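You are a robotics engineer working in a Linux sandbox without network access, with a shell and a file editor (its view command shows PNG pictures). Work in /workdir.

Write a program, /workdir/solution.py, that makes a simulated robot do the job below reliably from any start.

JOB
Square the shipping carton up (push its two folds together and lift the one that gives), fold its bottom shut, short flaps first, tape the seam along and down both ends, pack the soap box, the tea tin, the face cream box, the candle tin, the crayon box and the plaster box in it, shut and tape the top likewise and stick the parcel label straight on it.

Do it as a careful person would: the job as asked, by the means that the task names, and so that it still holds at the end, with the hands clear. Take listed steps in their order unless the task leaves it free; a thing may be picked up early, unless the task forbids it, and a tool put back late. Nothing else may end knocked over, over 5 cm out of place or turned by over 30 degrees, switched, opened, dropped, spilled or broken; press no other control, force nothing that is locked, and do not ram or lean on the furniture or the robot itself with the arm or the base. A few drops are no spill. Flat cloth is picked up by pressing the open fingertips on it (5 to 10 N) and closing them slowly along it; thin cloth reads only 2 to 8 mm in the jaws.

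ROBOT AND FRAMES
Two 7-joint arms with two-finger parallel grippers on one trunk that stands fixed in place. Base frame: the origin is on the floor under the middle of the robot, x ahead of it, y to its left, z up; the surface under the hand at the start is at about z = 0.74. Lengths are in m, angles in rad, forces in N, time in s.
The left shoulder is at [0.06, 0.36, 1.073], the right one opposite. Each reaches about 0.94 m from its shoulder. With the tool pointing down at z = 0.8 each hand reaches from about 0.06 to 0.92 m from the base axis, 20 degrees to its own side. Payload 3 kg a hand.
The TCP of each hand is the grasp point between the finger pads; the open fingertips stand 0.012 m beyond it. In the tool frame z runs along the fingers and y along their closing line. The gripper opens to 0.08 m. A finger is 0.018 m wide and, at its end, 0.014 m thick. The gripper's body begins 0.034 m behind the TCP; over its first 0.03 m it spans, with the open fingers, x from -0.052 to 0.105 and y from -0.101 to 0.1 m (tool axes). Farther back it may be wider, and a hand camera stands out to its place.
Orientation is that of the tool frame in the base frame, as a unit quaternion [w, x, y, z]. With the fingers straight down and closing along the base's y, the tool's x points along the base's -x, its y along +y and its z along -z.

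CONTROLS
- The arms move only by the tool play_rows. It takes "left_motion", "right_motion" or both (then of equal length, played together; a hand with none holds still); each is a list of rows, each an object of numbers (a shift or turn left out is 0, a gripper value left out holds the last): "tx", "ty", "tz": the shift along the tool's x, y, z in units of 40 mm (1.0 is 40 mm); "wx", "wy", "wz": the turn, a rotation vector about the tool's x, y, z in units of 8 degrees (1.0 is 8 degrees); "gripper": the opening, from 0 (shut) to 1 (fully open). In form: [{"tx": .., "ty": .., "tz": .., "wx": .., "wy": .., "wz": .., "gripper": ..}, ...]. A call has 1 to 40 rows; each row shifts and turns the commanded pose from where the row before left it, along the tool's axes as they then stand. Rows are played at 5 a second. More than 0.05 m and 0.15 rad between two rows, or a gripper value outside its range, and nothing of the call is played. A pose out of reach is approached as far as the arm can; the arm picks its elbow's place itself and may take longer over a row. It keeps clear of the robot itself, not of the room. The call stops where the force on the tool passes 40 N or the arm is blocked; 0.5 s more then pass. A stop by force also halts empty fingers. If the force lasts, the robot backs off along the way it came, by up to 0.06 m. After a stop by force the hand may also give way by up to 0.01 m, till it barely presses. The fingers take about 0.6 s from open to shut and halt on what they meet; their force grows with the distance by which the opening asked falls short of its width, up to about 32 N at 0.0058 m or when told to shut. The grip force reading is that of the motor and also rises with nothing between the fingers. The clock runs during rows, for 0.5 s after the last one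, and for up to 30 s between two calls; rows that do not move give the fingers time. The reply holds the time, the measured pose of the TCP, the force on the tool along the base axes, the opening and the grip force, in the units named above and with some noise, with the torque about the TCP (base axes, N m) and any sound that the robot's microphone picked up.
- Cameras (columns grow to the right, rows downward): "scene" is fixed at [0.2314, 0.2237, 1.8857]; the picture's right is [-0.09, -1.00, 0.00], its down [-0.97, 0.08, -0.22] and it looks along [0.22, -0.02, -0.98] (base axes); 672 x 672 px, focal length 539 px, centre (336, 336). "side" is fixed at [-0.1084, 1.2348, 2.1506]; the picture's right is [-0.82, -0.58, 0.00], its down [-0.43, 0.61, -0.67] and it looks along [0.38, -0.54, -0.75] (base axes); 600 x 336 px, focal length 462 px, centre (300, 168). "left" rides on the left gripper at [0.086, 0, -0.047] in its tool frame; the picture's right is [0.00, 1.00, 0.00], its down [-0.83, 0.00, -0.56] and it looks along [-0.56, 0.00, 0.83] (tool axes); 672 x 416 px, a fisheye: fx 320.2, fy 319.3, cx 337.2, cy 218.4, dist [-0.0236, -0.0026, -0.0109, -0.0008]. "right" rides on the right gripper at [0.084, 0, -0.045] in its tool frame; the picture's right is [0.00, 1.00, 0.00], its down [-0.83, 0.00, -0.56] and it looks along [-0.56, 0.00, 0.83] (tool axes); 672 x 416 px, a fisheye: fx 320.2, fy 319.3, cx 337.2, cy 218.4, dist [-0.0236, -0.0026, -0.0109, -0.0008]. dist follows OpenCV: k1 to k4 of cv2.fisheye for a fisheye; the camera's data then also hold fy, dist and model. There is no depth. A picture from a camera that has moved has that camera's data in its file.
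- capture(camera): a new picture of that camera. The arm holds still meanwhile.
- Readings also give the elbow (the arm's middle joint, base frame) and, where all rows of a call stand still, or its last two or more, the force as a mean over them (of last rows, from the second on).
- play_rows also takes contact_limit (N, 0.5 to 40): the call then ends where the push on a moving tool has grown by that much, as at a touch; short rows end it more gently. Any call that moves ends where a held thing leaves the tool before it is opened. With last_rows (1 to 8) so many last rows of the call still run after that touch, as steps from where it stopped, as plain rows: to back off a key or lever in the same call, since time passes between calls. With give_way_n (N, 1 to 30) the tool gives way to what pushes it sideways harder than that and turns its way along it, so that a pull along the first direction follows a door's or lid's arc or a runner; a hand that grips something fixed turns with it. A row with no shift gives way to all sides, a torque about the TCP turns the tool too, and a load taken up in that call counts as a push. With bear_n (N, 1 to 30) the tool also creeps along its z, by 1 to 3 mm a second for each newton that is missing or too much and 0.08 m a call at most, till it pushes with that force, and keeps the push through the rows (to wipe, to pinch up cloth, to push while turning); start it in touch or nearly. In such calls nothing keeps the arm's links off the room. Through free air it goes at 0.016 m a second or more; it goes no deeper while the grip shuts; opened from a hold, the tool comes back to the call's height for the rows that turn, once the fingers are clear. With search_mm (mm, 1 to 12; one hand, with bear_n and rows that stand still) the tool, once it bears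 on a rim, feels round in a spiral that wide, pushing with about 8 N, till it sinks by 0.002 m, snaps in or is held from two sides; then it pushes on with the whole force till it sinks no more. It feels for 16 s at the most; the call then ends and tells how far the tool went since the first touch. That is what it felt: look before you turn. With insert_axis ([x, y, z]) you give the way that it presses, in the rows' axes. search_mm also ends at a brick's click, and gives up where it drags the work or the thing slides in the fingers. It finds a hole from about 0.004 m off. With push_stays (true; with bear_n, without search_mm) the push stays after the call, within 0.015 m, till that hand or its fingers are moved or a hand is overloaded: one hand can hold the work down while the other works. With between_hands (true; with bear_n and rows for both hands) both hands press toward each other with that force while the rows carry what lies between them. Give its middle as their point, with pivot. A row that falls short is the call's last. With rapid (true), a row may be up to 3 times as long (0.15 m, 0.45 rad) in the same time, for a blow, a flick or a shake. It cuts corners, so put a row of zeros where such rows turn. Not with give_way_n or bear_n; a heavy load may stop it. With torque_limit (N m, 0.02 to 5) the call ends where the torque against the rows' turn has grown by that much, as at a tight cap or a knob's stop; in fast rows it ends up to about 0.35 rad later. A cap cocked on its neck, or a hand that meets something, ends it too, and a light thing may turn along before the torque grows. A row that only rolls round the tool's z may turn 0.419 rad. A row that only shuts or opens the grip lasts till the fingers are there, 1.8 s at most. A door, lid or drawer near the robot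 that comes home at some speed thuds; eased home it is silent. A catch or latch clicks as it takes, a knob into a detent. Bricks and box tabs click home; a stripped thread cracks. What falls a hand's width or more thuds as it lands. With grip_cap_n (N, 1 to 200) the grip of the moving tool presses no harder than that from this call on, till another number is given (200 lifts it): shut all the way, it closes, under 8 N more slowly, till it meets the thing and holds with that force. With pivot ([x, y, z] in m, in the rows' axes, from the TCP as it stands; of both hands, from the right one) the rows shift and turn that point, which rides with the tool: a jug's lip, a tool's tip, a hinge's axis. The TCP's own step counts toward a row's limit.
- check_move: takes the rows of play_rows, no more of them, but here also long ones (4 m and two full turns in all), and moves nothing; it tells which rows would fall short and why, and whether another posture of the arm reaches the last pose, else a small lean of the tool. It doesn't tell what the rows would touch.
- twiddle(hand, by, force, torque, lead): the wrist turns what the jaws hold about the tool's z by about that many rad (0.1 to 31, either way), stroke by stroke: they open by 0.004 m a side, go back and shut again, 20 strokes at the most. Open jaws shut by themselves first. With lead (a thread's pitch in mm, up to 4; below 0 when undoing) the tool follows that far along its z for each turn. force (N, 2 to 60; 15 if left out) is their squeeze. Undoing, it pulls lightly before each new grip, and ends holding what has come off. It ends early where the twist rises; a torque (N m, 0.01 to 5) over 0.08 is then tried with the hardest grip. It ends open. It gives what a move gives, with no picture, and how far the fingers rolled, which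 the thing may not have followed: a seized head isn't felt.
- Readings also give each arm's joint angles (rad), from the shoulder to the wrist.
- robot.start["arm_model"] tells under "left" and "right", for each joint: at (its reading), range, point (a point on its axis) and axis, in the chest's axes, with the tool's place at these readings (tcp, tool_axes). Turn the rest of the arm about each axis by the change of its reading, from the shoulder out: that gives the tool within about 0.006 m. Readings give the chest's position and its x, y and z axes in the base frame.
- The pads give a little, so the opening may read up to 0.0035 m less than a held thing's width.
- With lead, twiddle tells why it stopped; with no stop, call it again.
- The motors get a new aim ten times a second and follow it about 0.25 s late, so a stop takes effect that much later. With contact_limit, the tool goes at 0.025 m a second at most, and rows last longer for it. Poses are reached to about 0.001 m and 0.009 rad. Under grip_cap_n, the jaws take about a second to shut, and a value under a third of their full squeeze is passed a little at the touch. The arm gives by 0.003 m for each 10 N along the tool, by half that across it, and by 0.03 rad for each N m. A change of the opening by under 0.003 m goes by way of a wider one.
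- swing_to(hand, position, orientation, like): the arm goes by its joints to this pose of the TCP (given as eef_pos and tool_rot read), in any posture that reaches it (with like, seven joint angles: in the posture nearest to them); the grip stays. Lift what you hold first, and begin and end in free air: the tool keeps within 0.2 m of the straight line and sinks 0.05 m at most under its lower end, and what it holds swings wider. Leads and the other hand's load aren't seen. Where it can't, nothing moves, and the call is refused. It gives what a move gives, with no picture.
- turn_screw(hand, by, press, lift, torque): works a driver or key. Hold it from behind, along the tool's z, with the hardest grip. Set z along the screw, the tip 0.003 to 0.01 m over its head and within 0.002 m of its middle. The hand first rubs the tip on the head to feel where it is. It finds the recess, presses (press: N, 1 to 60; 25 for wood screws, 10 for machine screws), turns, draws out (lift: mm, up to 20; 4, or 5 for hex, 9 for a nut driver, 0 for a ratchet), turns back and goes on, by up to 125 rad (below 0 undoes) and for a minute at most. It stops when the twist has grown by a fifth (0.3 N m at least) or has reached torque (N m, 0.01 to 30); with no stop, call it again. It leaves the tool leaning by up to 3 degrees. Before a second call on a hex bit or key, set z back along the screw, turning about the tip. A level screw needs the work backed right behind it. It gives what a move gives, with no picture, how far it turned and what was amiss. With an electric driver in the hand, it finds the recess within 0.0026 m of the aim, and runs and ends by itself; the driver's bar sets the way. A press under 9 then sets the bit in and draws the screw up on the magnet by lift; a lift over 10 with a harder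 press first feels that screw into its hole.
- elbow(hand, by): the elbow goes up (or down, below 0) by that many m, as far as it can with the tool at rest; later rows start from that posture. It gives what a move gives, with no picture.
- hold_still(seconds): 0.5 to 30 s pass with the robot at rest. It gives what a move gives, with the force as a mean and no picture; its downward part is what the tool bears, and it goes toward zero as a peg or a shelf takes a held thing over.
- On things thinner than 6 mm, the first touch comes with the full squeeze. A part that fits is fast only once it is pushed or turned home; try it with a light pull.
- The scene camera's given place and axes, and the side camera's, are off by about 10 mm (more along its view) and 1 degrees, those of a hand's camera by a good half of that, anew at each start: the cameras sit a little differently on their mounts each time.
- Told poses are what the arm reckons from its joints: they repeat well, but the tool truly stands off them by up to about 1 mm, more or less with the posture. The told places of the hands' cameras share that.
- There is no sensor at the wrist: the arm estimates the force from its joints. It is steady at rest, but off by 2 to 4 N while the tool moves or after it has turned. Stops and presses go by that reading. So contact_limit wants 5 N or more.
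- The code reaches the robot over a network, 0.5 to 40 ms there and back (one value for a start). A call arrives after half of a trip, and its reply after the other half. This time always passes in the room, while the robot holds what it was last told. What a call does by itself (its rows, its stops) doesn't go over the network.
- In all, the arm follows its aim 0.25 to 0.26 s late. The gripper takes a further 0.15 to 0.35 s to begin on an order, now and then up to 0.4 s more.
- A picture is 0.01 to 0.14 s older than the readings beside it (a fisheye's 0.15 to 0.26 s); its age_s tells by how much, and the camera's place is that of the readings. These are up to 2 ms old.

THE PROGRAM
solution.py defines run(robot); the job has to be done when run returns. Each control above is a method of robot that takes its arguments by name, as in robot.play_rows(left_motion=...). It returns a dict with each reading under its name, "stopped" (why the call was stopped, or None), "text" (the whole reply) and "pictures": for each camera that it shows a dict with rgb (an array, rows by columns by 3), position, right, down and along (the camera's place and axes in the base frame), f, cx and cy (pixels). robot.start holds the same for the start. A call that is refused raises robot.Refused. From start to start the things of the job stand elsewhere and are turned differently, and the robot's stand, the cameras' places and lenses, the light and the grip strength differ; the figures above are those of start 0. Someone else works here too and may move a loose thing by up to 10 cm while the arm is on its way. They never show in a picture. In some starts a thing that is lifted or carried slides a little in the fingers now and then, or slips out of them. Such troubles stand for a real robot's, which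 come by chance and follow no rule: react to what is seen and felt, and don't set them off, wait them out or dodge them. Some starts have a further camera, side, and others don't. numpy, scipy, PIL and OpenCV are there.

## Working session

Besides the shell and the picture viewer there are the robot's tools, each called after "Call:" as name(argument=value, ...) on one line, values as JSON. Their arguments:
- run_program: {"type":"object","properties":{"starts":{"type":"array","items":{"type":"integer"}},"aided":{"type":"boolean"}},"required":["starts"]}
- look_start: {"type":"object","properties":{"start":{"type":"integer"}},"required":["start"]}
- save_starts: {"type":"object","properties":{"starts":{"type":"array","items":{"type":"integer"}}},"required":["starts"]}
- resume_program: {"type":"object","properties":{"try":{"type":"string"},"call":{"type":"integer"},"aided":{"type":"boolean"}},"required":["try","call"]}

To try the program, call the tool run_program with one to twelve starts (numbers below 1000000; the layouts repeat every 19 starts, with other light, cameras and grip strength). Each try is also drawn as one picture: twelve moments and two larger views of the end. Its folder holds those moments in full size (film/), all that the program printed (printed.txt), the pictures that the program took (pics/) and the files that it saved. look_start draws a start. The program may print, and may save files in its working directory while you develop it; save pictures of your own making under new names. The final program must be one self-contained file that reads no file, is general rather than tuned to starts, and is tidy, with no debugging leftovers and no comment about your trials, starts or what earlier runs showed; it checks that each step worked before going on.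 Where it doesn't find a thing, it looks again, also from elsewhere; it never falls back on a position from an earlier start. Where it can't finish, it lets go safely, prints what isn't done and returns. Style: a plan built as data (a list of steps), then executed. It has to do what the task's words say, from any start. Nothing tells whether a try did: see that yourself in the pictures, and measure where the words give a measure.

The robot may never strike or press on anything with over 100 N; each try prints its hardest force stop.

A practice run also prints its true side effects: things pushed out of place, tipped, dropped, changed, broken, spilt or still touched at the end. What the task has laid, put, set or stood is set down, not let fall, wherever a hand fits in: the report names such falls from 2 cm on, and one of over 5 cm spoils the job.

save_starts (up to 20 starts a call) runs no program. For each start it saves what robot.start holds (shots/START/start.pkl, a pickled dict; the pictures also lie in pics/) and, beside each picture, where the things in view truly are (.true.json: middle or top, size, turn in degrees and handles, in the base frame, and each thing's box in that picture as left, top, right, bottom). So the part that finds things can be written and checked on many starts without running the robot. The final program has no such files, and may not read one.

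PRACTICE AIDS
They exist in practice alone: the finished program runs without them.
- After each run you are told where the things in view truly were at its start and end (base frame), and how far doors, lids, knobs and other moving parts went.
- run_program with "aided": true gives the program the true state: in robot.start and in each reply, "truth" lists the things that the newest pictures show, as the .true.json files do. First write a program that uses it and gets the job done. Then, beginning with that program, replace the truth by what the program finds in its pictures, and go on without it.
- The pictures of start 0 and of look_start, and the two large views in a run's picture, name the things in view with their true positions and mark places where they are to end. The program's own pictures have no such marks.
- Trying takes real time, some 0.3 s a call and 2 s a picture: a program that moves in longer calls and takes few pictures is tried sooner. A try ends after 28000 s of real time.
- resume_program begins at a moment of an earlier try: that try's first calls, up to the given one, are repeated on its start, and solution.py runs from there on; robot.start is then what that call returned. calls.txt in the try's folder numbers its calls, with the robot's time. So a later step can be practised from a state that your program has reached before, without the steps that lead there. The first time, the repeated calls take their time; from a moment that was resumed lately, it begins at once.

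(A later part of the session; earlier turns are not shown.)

```bash
cd /workdir && cat src/h_job.py | head -520
```

```text
# ---------------------------------------------------------------------------- the job

# Where the left and right hand look over the table from: x, y, z, yaw, pitch, roll.
ROUND = (((0.42, 0.45, 1.12, 0, 0, 0), (0.42, -0.12, 1.12, 0, 0, 0)),
         ((0.50, 0.50, 1.08, 0, 40, 0), (0.52, 0.05, 1.08, 0, 32, 0)),
         ((0.50, 0.62, 1.08, -20, 15, -30), (0.50, -0.10, 1.10, -45, 10, -25)),
         ((0.50, 0.32, 1.10, 45, 10, 25), (0.52, -0.28, 1.06, 0, 40, 0)),
         ((0.52, 0.20, 1.10, -30, 25, 0), (0.45, -0.20, 1.10, 30, 15, 15)))
SQUEEZE = 0.0085
WAIST = shift(z=-0.04) @ turn(Z, -90)  # midway between hands on the carton's long walls


def hands_at(*poses):
    return np.concatenate([placed(tool, hand_balls()) for tool in poses])


def border_balls(corners):
    return np.pad(outline(corners, 0.025)[:, 0], ((0, 0), (0, 1)))


class Job:
    """The steps of the job, and what is known of the things."""

    def __init__(self, robot):
        self.rig = Rig(robot)
        self.eyes = Eyes(self.rig)
        self.table = self.tray = self.leaflet = self.gun = self.label = self.flat = self.carton = None
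        self.gun_home = self.carton_home = self.pinch = None
        self.gun_slip = pose()  # how far the gun has slid along its handle, in the tool's frame
        self.items = {}  # those that are still to be packed, by name
        self.tried, self.jumbled = set(), False
        self.otherwise = []  # other ways in which the carton may stand
        self.put_down = {}  # for each hand that holds something, how to put that down
        self.strips, self.flaws = Counter(), []

    # ------------------------------------------------------------------------ looking

    def look_round(self, aside):
        views = []
        for stations in ROUND:
            self.rig.reach(*(pose(vec(x, y, z) + aside) @ turn(X, roll) @ turn(Z, yaw) @ turn(Y, pitch) @ DOWN
                             for x, y, z, yaw, pitch, roll in stations))
            views += self.eyes.take()
        return views

    def survey(self):
        """Looks over the table, and again from elsewhere while something is missing."""
        views = []
        for aside in ((0, 0, 0), (0.03, 0.07, -0.03), (-0.04, -0.04, 0.05)):
            views += self.look_round(aside)
            missing = self.take_stock(self.eyes.calibrate(views))
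            if not missing:
                return
        raise Trouble("not found: " + ", ".join(missing))

    def take_stock(self, views):
        """Finds everything in these views; returns the names of what is not there."""
        top = TopView(views, TABLE + 0.005)
        self.table, self.leaflet = find_table(top), find_leaflet(top)
        area = table_area(self.table)
        self.flat, self.gun, self.label = (find(views, **area) for find in (find_flat, find_gun, find_label))
        self.items = {item.name: find_item([item], views, **area) for item in ITEMS}
        things = {"leaflet": self.leaflet, "carton": self.flat, "tape gun": self.gun, "label": self.label, **self.items}
        missing = [name for name, place in things.items() if place is None]
        if not missing:
            self.tray = find_tray(views, [item.place for item in self.items.values()])
            self.rig.room = {**furniture(self.table), "tray": tray_boxes(self.tray), "gun": gun_boxes(self.gun),
                             "leaflet": leaflet_boxes(self.leaflet), "feeder": feeder_boxes(self.label),
                             "items": [item.box() for item in self.items.values()]}
        return missing

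    def locate(self, name, find, near, *hands):
        """Finds a thing from where these hands are or, failing that, from elsewhere."""
        found = find(self.eyes.snap(*hands))
        for bearing, slope in ((45, 60), (75, 50), (30, 40)):
            if found is None:
                for hand in hands:
                    self.rig.reach(**{hand: look_pose(near[:3, 3], -own_side(hand) * bearing, slope, 0.42)})
                found = find(self.eyes.snap(*hands))
        if found is None:
            raise Trouble(f"the {name} is not to be seen")
        return found

    def vantage(self, hand, target, bearings, slopes, distances):
        """A pose to look at the target from that suits the arm; earlier choices are preferred."""
        ways = [[look_pose(target, *choice)] for choice in itertools.product(bearings, slopes, distances)]
        gaps = [clearance(hands_at(*way), self.rig.boxes()) for way in ways]
        return self.rig.easiest(hand, ways, [10 * max(0.02 - gap, 0) + k / 500 for k, gap in enumerate(gaps)])

    def expect(self, carton, *otherwise):
        self.carton, self.otherwise, self.rig.room["carton"] = carton, otherwise, carton.boxes()

    def watch(self, hand, distance=0.36):
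        middle = apply(self.carton.frame, (0, 0, -0.03))
        bearing = np.interp(middle[0], (0.40, 0.52), (-88, -60)) if hand == "left" else 60
        return look_pose(middle, bearing, 45, distance)

    def locate_carton(self, *hands):
        guesses = [self.carton, *self.otherwise]
        self.expect(self.locate("carton", lambda views: find_carton(views, *guesses), self.carton.frame, *hands))
        return self.carton

    def see_carton(self):
        self.rig.reach(*map(self.watch, HANDS))
        return self.locate_carton(*HANDS)

    def see_flaps_again(self):
        """Looks at the carton, whose flaps may have sprung back."""
        sprung = self.carton._replace(upper=np.minimum(self.carton.upper, (70, 70, 50, 50)), taped=False)
        self.expect(self.carton, sprung, *self.otherwise[-4:])
        return self.see_carton()

    # ------------------------------------------------------------------------ after a trouble

    def lift_clear(self, *hands):
        rig = self.rig
        rig.retreat(**{hand: lifted(rig.aim[hand], np.clip(TABLE + 0.33 - rig.aim[hand][2, 3], 0, 0.2))
                       for hand in hands}, speed=0.08)

    def let_go(self, *hands):
        """Puts down what these hands hold, opens them and lifts them clear."""
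        rig = self.rig
        for hand in hands:
            if hand in self.put_down:
                self.put_down[hand]()
                self.release(hand, rig.opening(hand) + 0.014)
            elif rig.opening(hand) < 0.06:
                rig.jaws(hand, rig.opening(hand) + 0.01)
        self.lift_clear(*hands)

    def release(self, hand, opening):
        self.rig.jaws(hand, opening)
        self.rig.load[hand] = NO_BALLS
        del self.put_down[hand]

    def recover(self, keeps):
        """Frees the hands, but for one that keeps its hold, and sees to it that the carton is in its place."""
        self.let_go(*(hand for hand in HANDS if hand != keeps))
        if self.carton and not keeps:
            self.see_flaps_again()
            if self.astray():
                self.bring()

    def astray(self, distance=0.03, angle=7):
        if self.carton_home is None:
            return False
        return np.greater(apart(self.carton.frame, self.carton_home), (distance, angle)).any()

    # ------------------------------------------------------------------------ choosing places

    def free_spot(self, balls, near, yaws, inset, extra=lambda spot: 0):
        """A frame on the table, close to the given one, at which the balls are clear of everything."""
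        edge, others = self.table[0, 3], self.rig.boxes(but=("table", "carton", "shelf", "stand"))
        places = np.array(list(itertools.product(max(edge + inset, 0.45) + np.arange(0, 0.13, 0.01),
                                                 near[1, 3] + np.arange(-0.2, 0.201, 0.01), [TABLE], [0])))
        spots = []
        for yaw in yaws:
            gaps = clearance(placed(turn(Z, yaw), balls) + places[:, None], others)
            costs = (norm(places[:, :2] - near[:2, 3], axis=1) + abs(wrap(yaw - yaw_of(near))) / 400
                     + 15 * np.maximum(0.008 - gaps, 0) + 2 * np.maximum(0.025 - gaps, 0))
            spots += [(costs[k], level(*places[k, :3], yaw)) for k in np.argsort(costs)[:5]]
        return min(spots, key=lambda spot: spot[0] + extra(spot[1]))[1]

    def work_spot(self):
        """Where the right arm can run the tape gun over the carton from end to end."""
        left, right = (self.rig.arms[hand].shoulder[:2] for hand in HANDS)
        others = self.rig.boxes(but=("table", "carton", "stand"))
        walls = border_balls(oblong(-0.125, -0.09, 0.125, 0.09, 0.015))
        far_end = lifted(np.concatenate([TAPE_APPROACH, TAPE_CLIMB]), UPRIGHT_RIM - TABLE)
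        hand = np.concatenate([hands_at(*far_end), [(*apply(tool, (0, 0, -0.21)), 0.075) for tool in far_end]])

        def cost(spot):
            return (abs(norm(spot[:2, 3] - right) - 0.625) + abs(spot[1, 3] - 0.05) / 3
                    + np.interp(norm(spot[:2, 3] - left), (0.33, 0.38, 0.42, 0.6, 0.8), (0.8, 0.04, 0, 0, 0.2))
                    + 2 * max(self.table[0, 3] + 0.115 - spot[0, 3], 0)
                    + 10 * max(0.01 - clearance(placed(spot, hand), self.rig.room["leaflet"]), 0)
                    + 10 * max(0.045 - clearance(placed(spot, walls), others), 0))

        return min((level(*right, TABLE, bearing) @ shift(distance) @ turn(Z, yaw) for bearing in range(28, 62)
                    for distance, yaw in ((0.595, -44), (0.61, -44), (0.625, -45), (0.64, -46))), key=cost)

    # ------------------------------------------------------------------------ setting the carton up

    def see_flat(self):
        middle = self.flat @ shift(WIDTH / 2)
        self.flat = self.locate("flat carton", lambda views: find_flat(views, **around(middle, 0.36)), middle, *HANDS)
        return self.flat

    def lay_out(self):
        """Slides the flat carton to where both hands have room at its folds."""
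        rig = self.rig
        if self.carton and self.carton.skew < 75:
            return
        self.carton, rig.room["carton"] = None, []
        border = border_balls(oblong(-0.122, -0.138, 0.292, 0.138, 0.01))
        needed = np.concatenate([border, hands_at(stop_pose(-0.01), raise_pose(2, 0, -0.01))])
        middle = shift(WIDTH / 2)

        def scraping(spot):
            way = [placed(between(self.flat @ middle, spot, share) @ inv(middle), border) for share in sweep(0, 1, 0.1)]
            gaps = clearance(np.array(way), rig.boxes(but=("table", "carton", "stand")))
            overhang = self.table[0, 3] - apply(spot, (-0.205, -0.07, 0))[0]
            return 15 * max(min(gaps[0], 0.012) - gaps.min(), overhang, 0) + (yaw_of(spot) + 90) ** 2 / 4000

        spot = self.free_spot(placed(inv(middle), needed), self.flat @ middle, range(-110, -64, 5), 0.12, scraping)

        def hands(*stations):
            return {hand: [lifted(drag_pose(hand, between(self.flat @ middle, spot, share) @ inv(middle)), z)
                           for share, z in stations] for hand in HANDS}

        rig.reach(**hands((0, 0.2)), jaws=dict.fromkeys(HANDS, 0.004))
        self.see_flat()
        slide = [(share, -0.004) for share in sweep(0, 1, 1 / (1 + apart(self.flat, spot)[1] // 10))]
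        rig.reach(**hands((0, 0.012), *slide))
        rig.go(**hands(slide[0]), speed=0.025)
        rig.go(**hands(*slide), speed=0.05)
        rig.rise(*HANDS)
        self.flat = spot @ inv(middle)
        rig.reach(self.flat @ shift(0.03, 0, 0.22) @ stop_pose(0),
                  self.flat @ shift(-0.02, -0.05, 0.22) @ raise_pose(2, 0), jaws={"left": 0.03, "right": OPEN})
        if apart(self.see_flat() @ middle, spot)[0] > 0.02:
            raise Trouble("the flat carton has not followed the hands")

    def square(self):
        """Pushes the folds together, lifts the right one, and bends the creases past square."""
        rig, flat, angle = self.rig, self.flat, 12

        def arc(start, end):
            return [flat @ raise_pose(a) for a in sweep(start, end, 5)]

        if self.carton is None:
            left, right = flat @ stop_pose(-0.01), flat @ raise_pose(2, 0.0005, -0.01)
        elif abs(self.carton.skew) > 12:
            angle = 90 - self.carton.skew
            flat = self.carton.frame @ inv(Carton.lying(shift(drift(angle)), angle).frame)
            flat[2, 3] = TABLE
            left, right = flat @ stop_pose(-0.01), flat @ raise_pose(angle, press=-0.012)
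        else:
            return
        rig.room["carton"] = []
        rig.reach([lifted(left, 0.17 if self.carton else 0.03), left], [lifted(right, 0.03), right, *arc(angle, 135)],
                  jaws={"left": 0.03, "right": OPEN})
        rig.go(lifted(left, 0.012), lifted(right, 0.006), speed=0.08)
        rig.go([left, flat @ stop_pose(0.008)], [right, right if self.carton else flat @ raise_pose(2, 0.0005)],
               speed=0.01)
        if self.carton is None:
            rig.go(right=[flat @ raise_pose(a, 0.0005) for a in (5, 8, 12, 16, 20, 25, 30, 35, 40)], speed=0.04)
            rig.wait(1)
            rig.go(right=[flat @ raise_pose(*at) for at in ((30, 0.001, -0.002), (20, 0.003, -0.008),
                                                            (12, 0.007, -0.012))], speed=0.08)
        self.expect(Carton.lying(flat @ shift(0.045), 88), *(Carton.lying(flat, a) for a in (68, 48, 28, 4)))
        rig.go(right=arc(angle, 90), speed=0.08)
        rig.retreat(left=[flat @ shift(-x, 0, z) @ stop_pose(0) for x, z in ((0.02, 0.02), (0.05, 0.1))])
        rig.reach(left=flat @ shift(-0.07, 0.07, 0.21) @ stop_pose(0))
        rig.go(right=arc(95, 135), speed=0.08)
        rig.wait(4)
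        rig.go(right=arc(130, 85) + [flat @ shift(0.02, 0, 0.05) @ raise_pose(85, 0)], speed=0.12)
        if abs(self.see_carton().skew) > 12:
            raise Trouble("the carton is not square")

    def tumble(self, start, end, half, first, last, rename=lambda carton: carton):
        """Both hands squeeze the carton, lift it, and roll it by swinging from the first angle to the last.

        start and end are level frames midway between the hands, with x toward the right hand.
        """
        rig, before = self.rig, self.carton
        after = rename(before._replace(frame=end @ turn(X, last - first) @ inv(start) @ before.frame))
        high = [lifted(frame, 0.005 if first == last else TABLE + 0.21 - frame[2, 3]) for frame in (start, end)]
        carry = [(between(*high, share), -SQUEEZE, first + (last - first) * share) for share in sweep(0, 1, 1 / 12)]

        def hands(*stations):
            return {hand: [frame @ squeeze_pose(side, half + gap, angle) for frame, gap, angle in stations]
                    for hand, side in zip(HANDS, (-1, 1))}

        def squeeze():
            return (rig.force("right") - rig.force("left")) @ start[:3, 0] / 2

        def set_down(frame, angle, *by_way_of):
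            rig.go(**hands(*by_way_of, (lifted(frame, 0.02), -SQUEEZE, angle)), speed=0.2)
            rig.go(**hands((frame, -SQUEEZE, angle), (frame, 0.006, angle)), speed=0.04)
            rig.go(**hands((lifted(frame, 0.01), 0.025, angle), (lifted(frame, 0.07), 0.06, angle)))

        def carry_on():
            done = np.argmin([norm(rig.aim["left"] - tool) for tool in hands(*carry)["left"]])
            set_down(*((end, last, *carry[done:]) if done else (start, first)))

        rig.reach(**hands((lifted(start, 0.04), 0.04, first), (start, 0, first), *carry, (end, 0.02, last)),
                  jaws=dict.fromkeys(HANDS, 0.03))
        rig.go(**hands((start, 0.012, first)), speed=0.15)
        idle = squeeze()
        rig.go(**hands((start, -SQUEEZE, first)), speed=0.03)
        if squeeze() - idle < 6:
            raise Trouble("the carton is not between the hands")
        self.expect(after, before)
        self.put_down["left"] = carry_on
        set_down(end, last, *carry)
        del self.put_down["left"]
        if apart(self.see_carton().frame, after.frame)[1] > 45:
            raise Trouble("the carton has not turned over")

    def tumbling_spot(self, half, *grips):
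        """Room to turn the carton, and for the hands at these heights and angles."""
        hands = [shift(z=z) @ squeeze_pose(side, half + 0.02, angle) for z, angle in grips for side in (-1, 1)]
        return self.free_spot(np.concatenate([hands_at(*hands), beads((0, 0, 0.01), (0, 0, 0.27), 0.15)]),
                              level(*self.work_spot()[:3, 3], -90), range(-105, -69, 5), 0.11)

    def upturn(self):
        """Stands the carton on its top flaps."""
        frame, half, height = self.carton.frame, LENGTH / 2 + CARD, LONG.length + HEIGHT / 2 + 0.001
        if frame[2, 2] < 0.5:
            # Named the other way round, it will be turned clockwise, so that its dragging flaps keep it square.
            self.tumble(level(*apply(frame, (0, 0, -HEIGHT / 2)), yaw_of(frame)),
                        lifted(self.tumbling_spot(half, (height, -60)), height), half, 30, -60,
                        lambda carton: carton._replace(frame=carton.frame @ turn(Z, 180)))

    def draw_carton(self, goal):
        """Draws the carton over the table by its right flap."""
        rig, frame, angle = self.rig, self.carton.frame, self.carton.upper[2]
        pinch = pose(flap_point(LONG, -1, angle, 0.07)) @ turn(X, -angle * (angle < -15))
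        shares = sweep(0, 1, 8 / max(apart(frame, goal)[1], 8))
        path = rig.easiest("right", [[between(frame, goal, share) @ pinch @ axes(-Z, way * X) for share in shares]
                                     for way in (-1, 1)])
        rig.reach(right=[path[0] @ shift(z=-0.04), *path], jaws={"right": 0.04})
        rig.go(right=path[0], speed=0.12)
        rig.jaws("right", 0)
        self.expect(self.carton._replace(frame=goal), self.carton)
        rig.go(right=[lifted(tool, 0.004) for tool in path], speed=0.1)
        rig.jaws("right", 0.04)
        rig.go(right=rig.aim["right"] @ shift(z=-0.06))

    def bring(self):
        """Takes the carton to the work spot: by a flap or, once the flaps are folded, between both hands."""
        goal = self.carton_home = lifted(self.work_spot(), self.carton.frame[2, 3] - TABLE)
        for _ in range(4):
            if not self.astray(0.012, 3):
                return
            if self.carton.upper[2] > 30:
                self.tumble(self.carton.frame @ WAIST, goal @ WAIST, WIDTH / 2 + CARD, -15, -15)
            else:
                self.draw_carton(goal)
                self.see_carton()
        if self.astray():
            raise Trouble("the carton does not follow to the work spot")

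    def turn_upright(self):
        """Two quarter turns, end over end."""
        half, on_end, upright = WIDTH / 2 + CARD, LENGTH / 2 + CARD + 0.001, 0.075
        self.carton_home = None
        spot = self.tumbling_spot(half, (on_end + 0.015, -62), (upright, 28))
        if self.carton.taped and self.carton.frame[2, 2] > 0.5:
            self.tumble(self.carton.frame @ WAIST, lifted(spot, on_end), half, -60, 30)
        if self.carton.taped:
            frame = self.carton.frame
            self.tumble(level(*apply(frame, (0.015, 0, -upright)), yaw_of(frame @ turn(Z, -90))),
                        lifted(spot, upright + CARD), half, -62, 28,
                        lambda carton: Carton(carton.frame @ shift(z=-HEIGHT) @ turn(Y, 180), 0, lower=(90,) * 4))

    # ------------------------------------------------------------------------ flaps

    def bend(self, flaps, angle, sway=0.0):
        """Creases a pair of flaps to this angle, from which they spring about half way back.

        Swaying to and fro on the table lets a carton that is out of square give way to them.
        """
        rig, carton, inward, paths = self.rig, self.carton, angle >= 0, {}
        far_hand = "right" if flaps is SHORT and apply(carton.frame, 0.2 * X)[1] < 0.03 else "left"
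        upper = list(carton.upper)
        for hand in HANDS:
            side = 1 if hand == far_hand else -1
            k = flaps.first + (side > 0)
            arc = [carton.frame @ bend_pose(hand, flaps, side, a, inward)
                   for a in np.linspace(upper[k], angle, 31 if sway else abs(angle) // 12 + 4)]
            beside = pose(carton.frame[:3, :3] @ flaps.out * side * (0.016 if inward else -0.012)) @ arc[0]
            back = [arc[round(share * (len(arc) - 1))] for share in (0.85, 0.7, 0.5)]
            arc = [pose(carton.frame[:3, 1] * sway * sin(60 * n) * (n > 6)) @ tool for n, tool in enumerate(arc)]
            paths[hand] = [lifted(beside, 0.045), beside, *arc], [*back, lifted(back[-1], 0.08)]
            upper[k] = (upper[k] + angle) / 2
        rig.reach(**{hand: there for hand, (there, _) in paths.items()}, jaws=dict.fromkeys(HANDS, OPEN))
        rig.go(**{hand: there[1:] for hand, (there, _) in paths.items()}, speed=0.12)
        rig.wait(1)
        rig.go(**{hand: back for hand, (_, back) in paths.items()}, speed=0.15)
        self.expect(carton._replace(upper=upper))
        return self.see_carton().upper[flaps.first:flaps.first + 2]

    def spread(self, flaps):
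        if max(self.bend(flaps, -92)) > -30:
            raise Trouble("a flap is still in the way")

    def gather(self, flaps, angle):
        if min(self.bend(flaps, angle)) < angle - 40:
            raise Trouble("a flap still stands out")

    def fold_short(self, angle):
        if min(self.bend(SHORT, angle, 0.011 if abs(self.carton.skew) > 1.5 else 0)) < 45:
            raise Trouble("a short flap is still open")

    def fold_long(self):
        """Pins the short flaps and folds the long ones over them; the left hand stays on these."""
        rig, frame = self.rig, self.carton.frame
        right, left = self.carton.upper[2:]
        push = [frame @ push_pose(angle) for angle in sweep(right, max(right, 45), 8)]
        ready = push[0] @ shift(z=-0.018)
        flatten = [frame @ push_pose(angle) for angle in (52, 60, 70, 80, 94) if angle > right]
        work = [ready @ shift(z=-0.03), *push, flatten[0]]
        if max(right, left) < 35:
            over, near, pin, *away = (frame @ shift(0, y, z) @ pin_pose()
                                      for y, z in ((-0.01, 0.11), (-0.01, 0.03), (0, 0), (0.01, 0.03), (0.03, 0.12)))
            rig.reach([over, pin], work, jaws={"left": OPEN, "right": 0})
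            rig.go([near, pin], ready, speed=0.1)
            rig.go(right=push, speed=0.08)
            rig.retreat(left=away)
        else:
            rig.reach(right=work, jaws={"right": 0})
            rig.go(right=push, speed=0.04)
        rig.go(right=flatten, speed=0.08)
        self.expect(self.carton._replace(upper=(90, 90, 90, left)))
        hold = [frame @ hold_pose(angle) for angle in sweep(min(left, 70), 90, 10)]
        beside = hold[0] @ shift(0, 0.015)
        rig.reach(left=[lifted(beside, 0.05), *hold], jaws={"left": 0.06})
        rig.go(left=[beside, *hold[:-1]], speed=0.1)
        rig.bear("left", hold[-1], 16)
        rig.go(right=frame @ shift(0.01, -0.05, 0.07) @ push_pose(92))
        self.expect(self.carton._replace(upper=(90,) * 4))

    def see_seam(self):
        frame = self.carton.frame
        self.rig.reach(right=look_pose(apply(frame, (0.03, 0, -0.02)), yaw_of(frame) + 85, 42, 0.36))
        if min(self.locate_carton("right").upper) < 90:
            raise Trouble("a long flap is still open")
        if self.astray():
            raise Trouble("the carton has slid out of the tape gun's reach")

    # ------------------------------------------------------------------------ taping

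    def slide_gun(self, goal):
        """Slides the gun on the table with the fingertips, so that the hand's body stays high."""
        rig = self.rig
        start, end = (lifted(gun @ GUN_GRIP, 0.035) for gun in (self.gun, goal))
        rig.reach(right=[lifted(start, 0.035), start, end], jaws={"right": 0.045})
        rig.go(right=start, speed=0.08)
        rig.jaws("right", 0)
        rig.go(right=end, speed=0.05)
        rig.jaws("right", 0.045)
        self.gun, rig.room["gun"] = goal, gun_boxes(goal)

    def take_gun(self):
        rig = self.rig
        rig.reach(right=self.gun @ shift(0.03, 0, 0.17) @ GUN_GRIP, jaws={"right": 0.045})
        self.gun = self.locate("tape gun", lambda views: find_gun(views, **table_area(self.table)), self.gun, "right")
        if self.gun_home is None:
            self.gun_home = self.gun
        rig.room["gun"] = gun_boxes(self.gun)
        others = rig.boxes(but=("table", "gun"))

        def cramped(gun):
            gap = clearance(placed(gun @ GUN_GRIP, hand_balls(0.045)), others)
            return 10 * max(0.008 - gap, 0) + apart(gun, self.gun)[0]

        free = min((self.gun @ shift(-back) for back in sweep(0, 0.04, 0.01)), key=cramped)
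        if apart(free, self.gun)[0] > 0.005:
            self.slide_gun(free)
        grip = self.gun @ GUN_GRIP
        rig.reach(right=[lifted(grip, 0.05), grip])
        rig.go(right=grip, contact_limit=10)
        if apart(rig.tool("right"), grip)[0] > 0.005:
            raise Trouble("the hand does not get round the tape gun")
        if rig.jaws("right", 0) > 0.026:
            rig.rise("right", by=0.002, jaws={"right": 0.04})
            rig.jaws("right", 0)
        if not 0.017 < rig.opening("right") < 0.026:
            raise Trouble("the tape gun is not in the hand")
        rig.room["gun"], rig.load["right"] = [], GUN_BALLS
        self.put_down["right"], self.gun_slip = self.lower_gun, pose()
        rig.rise("right", by=0.11)

    def lower_gun(self):
        """Lays the gun where it was taken from, by feel, since it may have slid in the fingers."""
        rig, grip = self.rig, self.gun @ GUN_GRIP @ self.gun_slip
        if rig.opening("right") > 0.01:
            rig.reach(right=[lifted(grip, 0.11), grip])
            rig.go(right=lifted(grip, 0.001), contact_limit=16)
        rig.room["gun"] = gun_boxes(self.gun)

    def start_tape(self):
        """Straightens the gun in the fingers, presses the tape's end on the far wall and rolls up over the edge."""
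        rig, frame = self.rig, self.carton.frame
        rig.reach(right=frame @ TAPE_TRACK)
        rig.go(right=frame @ GUN_STRAIGHTEN[1:3], spin=20)
        rig.go(right=frame @ GUN_STRAIGHTEN[3], speed=0.03)
        rig.go(right=[*frame @ GUN_STRAIGHTEN[4:], *frame @ TAPE_APPROACH], speed=0.18)
        rig.heard.clear()
        handle = rig.opening("right")
        rig.go(right=frame @ TAPE_CLIMB, speed=0.04, spin=25)
        for _ in range(5):
            # A gun that has slid out of the fingers a little is still caught behind the edge.
            if apart(rig.tool("right"), rig.aim["right"])[1] > 0.9 or rig.opening("right") > handle + 0.0007:
                rig.rise("right", by=0.005, speed=0.02)
        if "rip" not in rig.heard:
            rig.rise("right", by=0.04)
            raise Trouble("the tape has not stuck to the carton")

    def run_tape(self):
        """Runs the gun along the seam and down the near end, and cuts the tape there.

        The tape ties the gun to the carton, so a stop on the way does not end the run.
        """
        rig, frame = self.rig, self.carton.frame
        brace = frame @ brace_pose()

        def roll(track, **options):
            with suppress(Trouble):
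                rig.go(right=frame @ track @ self.gun_slip, **options)

        with suppress(Trouble):
            rig.bear("right", lifted(rig.aim["right"], -0.004), 8)
            self.gun_slip = shift(rig.tool("right")[2, 3] - (frame @ TAPE_TOUCH)[2, 3])
        roll(TAPE_FAR_HALF, speed=0.07)
        with suppress(Trouble):
```

```bash
cd /workdir && sed -n 520,811p src/h_job.py
```

```text
        with suppress(Trouble):
            rig.rise("left", by=0.03, speed=0.1)
            rig.reach(left=[lifted(brace, 0.03), brace], jaws={"left": OPEN})
            rig.bear("left", brace, 20)
        roll(TAPE_NEAR_HALF, speed=0.15)
        rig.heard.clear()
        roll(TAPE_DESCENT, speed=0.04, spin=18)
        for cut in (TAPE_CUT, *TAPE_CUT_HARDER):
            roll(cut, speed=0.06, spin=18)
            if "snap" in rig.heard:
                break
        roll(TAPE_LEAVE, speed=0.15)
        with suppress(Trouble):
            rig.go(left=frame @ shift(0, 0.06, 0.08) @ brace_pose())
        self.expect(self.carton._replace(taped=True))

    def return_gun(self):
        rig = self.rig
        if "right" in self.put_down:
            self.lower_gun()
            self.release("right", 0.045)
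        rig.rise("right", by=0.07)
        if apart(self.gun, self.gun_home)[0] > 0.015:
            self.slide_gun(self.gun_home)
            rig.rise("right", by=0.04)
        self.gun_home = None

    def check_tape(self, part):
        """Looks at the seam and both its ends.  A gap is given a second strip."""
        rig, frame = self.rig, self.see_flaps_again().frame
        if not self.carton.taped:
            raise Trouble("the flaps have come open")
        near, far = apply(frame, [(x, 0, -0.01) for x in (-0.1, 0.12)])
        beyond = self.vantage("left", far, yaw_of(frame) + vec(-150, -135, -120), (50, 58), (0.2, 0.24))
        rig.reach(beyond, look_pose(near, yaw_of(frame) + 45, 45, 0.26))
        gaps = untaped(self.eyes.snap(), self.carton)
        self.strips[part] += 1
        if gaps and self.strips[part] < 2:
            raise Trouble("no tape is seen on the " + " and ".join(gaps))
        self.flaws += [f"tape the {part}'s {gap}" for gap in gaps]

    # ------------------------------------------------------------------------ packing

    def grips(self, item):
        """The ways to take an item so that it will stand level in the carton."""
        height, off = (item.size[2] - 0.008, -0.008) if item.side > 0 else (max(item.size[2] - 0.009, 0.015), 0.008)
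        facing = pose(rotation=item_pose(item, 0, 0)[:3, :3])
        away = np.cross(unit((item.place[:3, 3] - self.rig.arms["left"].shoulder) * (1, 1, 0)), Z)
        for lean, angle in itertools.product((0, 6, 12), item.turns()):
            grip = item.place @ turn(Z, 90 + angle) @ shift(0, off * (item.size[0] > 0.04), height) @ facing
            yield lean, pose(grip[:3, 3], turn(away, lean)[:3, :3] @ grip[:3, :3])

    def best_grip(self, item):
        """The grip on the item that suits the arm and keeps clear of its neighbours, with a pose above it."""
        rig, self.items[item.name] = self.rig, item
        rig.room["items"] = [each.box() for each in self.items.values() if each is not item]
        others, hand = rig.boxes(but=("tray", "table")), hand_balls(item.size[1] + 0.014)
        leans, grips = zip(*self.grips(item))
        swept = np.array([[placed(lifted(grip, z), hand) for z in sweep(0, 0.09, 0.02)] for grip in grips])
        costs = [lean / 150 + 20 * max(0.002 - gaps.min(), 0) for lean, gaps in zip(leans, clearance(swept, others))]
        return rig.easiest("left", [[lifted(grip, 0.09), grip] for grip in grips], costs)

    def see_item(self, item):
        """Looks for an item from over the place where it was."""
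        self.rig.reach(self.best_grip(self.items[item.name]), self.watch("right", 0.46),
                       jaws={"left": item.size[1] + 0.014})
        return find_item([item], self.eyes.snap("left"), **table_area(self.table)) or self.seek_item(item)

    def seek_item(self, item):
        """Looks all over the table for an item that may have fallen, and then from close by."""
        rig, area = self.rig, table_area(self.table)
        views = self.eyes.corrected(self.look_round(vec(0, 0.05, 0.06)))
        found = find_item(item.restings(), views, **area)
        if found is None:
            raise Trouble(f"the {item.name} is not to be seen")
        for bearings in ((0, 20, -20, 50), (-70, -50, -90, -120)):
            rig.reach(left=self.vantage("left", found.place[:3, 3], bearings, (65, 78), (0.26, 0.32)))
            views += self.eyes.snap("left")
        return find_item(item.restings(), views[-2:], **around(found.place, 0.12)) or found

    def pick(self, item):
        """Lifts the item; returns how high over its foot it is held."""
        rig, place, (length, width, height) = self.rig, item.place, item.size
        over, grip = self.best_grip(item)

        def lower(jaws=None):
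            rig.reach(left=[lifted(grip, 0.045), grip], jaws=jaws)
            rig.go(left=grip, contact_limit=8)

        lower({"left": width + 0.014})
        found, quality = fit_item(item, self.eyes.snap("left"), place, 0.02)
        if apart(rig.tool("left"), grip)[0] > 0.004 or apart(found.place, place)[0] > 0.007 or quality < 0.25:
            raise Trouble(f"the {item.name} is not between the fingers")
        if abs(rig.jaws("left", 0) - width) > 0.008:
            raise Trouble(f"the {item.name} is not in the hand")
        spare = np.maximum(vec(length, 0, height) / 2 - 0.024, 0)
        rig.load["left"] = placed(inv(grip) @ lifted(place, height / 2), np.array(beads(-spare, spare, 0.03)))
        self.put_down["left"] = lambda: rig.opening("left") > 0.01 and lower()
        rig.go(left=over)
        return grip[2, 3] - place[2, 3]

    def inside(self, item, *stations):
        return [self.carton.frame @ item_pose(item, *station) for station in stations]

    def stow(self, item):
        """Takes the item and stands it in the carton, by feel; all the way by feel, once anything has fallen in."""
        rig, held = self.rig, self.pick(item)
        over = (0, max(0.19, held + 0.15))
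        rig.reach(left=self.inside(item, over, (0.026, 0.04, 12), (-0.019, 0.04, -5)))
        self.locate_carton("right")
        if rig.opening("left") < 0.01:
            raise Trouble(f"the {item.name} has slipped out")
        down = self.inside(item, over, (0, held + 0.085), (0, held + 0.04), (0.026, held + 0.026, 12),
                           (0.026, held - 0.005, 12))
        briskly = 2 if self.jumbled else 4
        rig.go(left=down[:briskly], speed=0.15)
        rig.go(left=down[briskly:], contact_limit=8)
        on_floor = rig.opening("left") > 0.01 and rig.tool("left")[2, 3] < FLOOR + held + 0.012
        self.release("left", item.size[1] + 0.012)
        self.jumbled |= not on_floor
        if on_floor and item.row:
            self.push_home(item)
        else:
            rig.rise("left", by=0.025)
        rig.go(left=self.inside(item, (0, 0.19)))

    def push_home(self, item):
        """Pushes the item on to its end of the carton, by opening the fingers behind it."""
        rig, height = self.rig, item.size[2]
        high, low = height + 0.024, min(height, max(height - 0.026, 0.03))
        rig.go(left=self.inside(item, (0.02, high, 10)), speed=0.1)
        rig.go(left=self.inside(item, (-0.019, high, -5)), speed=0.05, jaws={"left": 0})
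        if rig.go(left=self.inside(item, (-0.019, low, -5), (0.008, low)), contact_limit=12):
            rig.jaws("left", OPEN)
        else:
            self.jumbled = True
        rig.go(left=self.inside(item, (0, high)), jaws={"left": 0.06})

    def lies_inside(self, item):
        self.rig.reach(self.inside(item, (0, 0.19)), self.watch("right", 0.46))
        return share_inside(item, self.eyes.snap("left"), self.carton) > 0.2

    def pack(self, item):
        again = item.name in self.tried
        self.tried.add(item.name)
        if again and self.lies_inside(item):
            self.jumbled = True
        else:
            item = self.seek_item(item) if again else self.see_item(item)
            self.rig.reach(right=self.watch("right", 0.46))
            self.stow(item)
            if not self.lies_inside(item):
                raise Trouble(f"the {item.name} is not seen in the carton")
        del self.items[item.name]

    # ------------------------------------------------------------------------ labelling

    def over_label_place(self, height):
        return lifted(self.carton.frame @ LABEL_PLACE, height)

    def take_label(self):
        """Peels the label off the feeder, and looks how it lies in the fingers."""
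        rig, self.carton_home = self.rig, None
        rig.reach(self.watch("left"), look_pose(self.label[:3, 3], -45, 64, 0.22), jaws={"right": 0.036})
        self.label = self.locate("label", lambda views: find_label(views, **around(self.label, 0.2)),
                                 self.label, "right")
        rig.room["feeder"] = feeder_boxes(self.label)
        over, before, grip, peeled = (self.label @ shift(x, 0, z) @ LABEL_PINCH
                                      for x, z in ((-0.04, 0.06), (-0.04, 0), (0, 0), (-0.07, 0.07)))

        def put_back():
            rig.reach(right=[lifted(grip, 0.05), grip])
            rig.go(right=grip, speed=0.05)
            rig.jaws("right", 0.036)
            rig.go(right=before, speed=0.05)

        rig.reach(right=[over, before, grip])
        rig.go(right=before)
        rig.go(right=grip, speed=0.08)
        rig.jaws("right", 0)
        rig.load["right"], self.put_down["right"] = np.array(beads((0, 0, 0.03), (0, 0, 0.09), 0.04)), put_back
        rig.go(right=peeled, speed=0.06)
        rig.rise("right")
        shown = self.over_label_place(0.06)
        rig.reach(look_pose(shown[:3, 3], yaw_of(shown) - 100, 55, 0.27),
                  [self.over_label_place(z) @ LABEL_PINCH for z in (0.14, 0.016)])
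        rig.go(right=shown @ LABEL_PINCH, speed=0.12)
        held = self.locate("label", lambda views: find_label(views, shown[2, 3], **around(shown, 0.11)), shown, "left")
        self.pinch = inv(held) @ shown @ LABEL_PINCH

    def lay_label(self):
        """The left hand pins the label's far end on the carton before the right one lets go."""
        rig, goal = self.rig, self.over_label_place(0)
        if "right" in self.put_down:
            pin = goal @ fingertip((0.046, 0, 0), turn(Y, 25) @ axes(-Z, X), x=FINGER_WIDTH / 2)
            rig.reach(left=[lifted(pin, 0.09), pin], jaws={"left": 0.02})
            rig.go(lifted(pin, 0.04), lifted(goal @ self.pinch, 0.016), speed=0.08)
            rig.bear("left", pin, 6)
            self.release("right", 0.006)
        rig.retreat(right=[goal @ shift(*by) @ self.pinch for by in ((-0.03, 0, 0.03), (-0.06, -0.06, 0.08))],
                    speed=0.06)

    def press_label(self):
        """Smooths the label from its middle outward, by opening the fingers on it."""
        rig, goal = self.rig, self.over_label_place(0)
        rig.reach(right=self.watch("right", 0.42))
        for y in (0, -0.025, 0.025):
            spot = goal @ fingertip((0, y, 0), axes(-Z, Y))
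            rig.rise("left", by=0.02, jaws={"left": 0})
            rig.reach(left=[lifted(spot, 0.015), spot])
            rig.bear("left", spot, 8)
            rig.jaws("left", OPEN)
        rig.rise("left")

    def check_label(self):
        frame, place = self.see_carton().frame, self.over_label_place(0)
        label = inv(frame) @ self.locate(
            "label", lambda views: find_label(views, place[2, 3], **around(place, 0.16)), place, *HANDS)
        if abs(wrap(yaw_of(label), 180)) > 6 or abs(label[1, 3]) > (WIDTH - LABEL_WIDTH) / 2 + 2 * CARD:
            self.flaws.append("get the label straight on the top")


# ---------------------------------------------------------------------------- the plan

# After a trouble the work goes on from so many steps back; the hand named in keeps holds on meanwhile.
Step = namedtuple("Step", "title action arguments back keeps", defaults=[(), 0, None])
TRIES = 4


def shutting(part, depth):
    return [Step(f"fold the {part}'s short flaps", Job.fold_short, (depth,)),
            Step(f"fold the {part}'s long flaps", Job.fold_long),
            Step(f"see that the {part} is shut", Job.see_seam, back=1),
            Step("take the tape gun", Job.take_gun, back=1, keeps="left"),
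            Step(f"start the tape on the {part}'s far end", Job.start_tape, back=2, keeps="left"),
            Step(f"tape the {part}'s seam and near end", Job.run_tape),
            Step("put the tape gun back", Job.return_gun, keeps="right"),
            Step(f"check the {part}'s tape", Job.check_tape, (part,), back=6)]


PLAN = [
    Step("find the things", Job.survey),
    Step("make room round the flat carton", Job.lay_out),
    Step("square the carton up", Job.square, back=1),
    Step("turn its bottom up", Job.upturn),
    Step("bring it into the tape gun's reach", Job.bring),
    *shutting("bottom", 128),
    Step("turn the carton upright", Job.turn_upright),
    Step("bring it into the tape gun's reach", Job.bring),
    Step("spread the top's short flaps", Job.spread, (SHORT,)),
    Step("spread the top's long flaps", Job.spread, (LONG,)),
    *(Step(f"pack the {item.name}", Job.pack, (item,)) for item in ITEMS),
    Step("set the top's short flaps upright", Job.gather, (SHORT, 30)),
    Step("set the top's long flaps upright", Job.gather, (LONG, 0)),
    *shutting("top", 120),
    Step("take the label", Job.take_label),
    Step("lay the label on the carton", Job.lay_label, keeps="right"),
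    Step("press the label down", Job.press_label),
    Step("check the label", Job.check_label),
]


def execute(job, plan, at=0):
    """Works through the plan; returns the steps that are left undone."""
    troubles, failed = Counter(), None
    while at < len(plan):
        step = plan[at]
        try:
            if failed:
                job.recover(failed.keeps)
                failed = None
            step.action(job, *step.arguments)
            at += 1
        except (Trouble, job.rig.robot.Refused) as trouble:
            print(f"Trouble in the step '{step.title}': {trouble}")
            troubles[at] += 1
            if troubles[at] == TRIES:
                break
            if not failed:
                failed, at = step, at - step.back
    return plan[at:]


def run(robot):
    job = Job(robot)
    undone = [step.title for step in execute(job, PLAN)]
    if undone:
        for hand in HANDS:
            with suppress(Trouble, robot.Refused):
                job.let_go(hand)
    undone = job.flaws + undone
    print("Not done: " + "; ".join(undone) if undone else "The parcel is packed, taped and labelled.")
```

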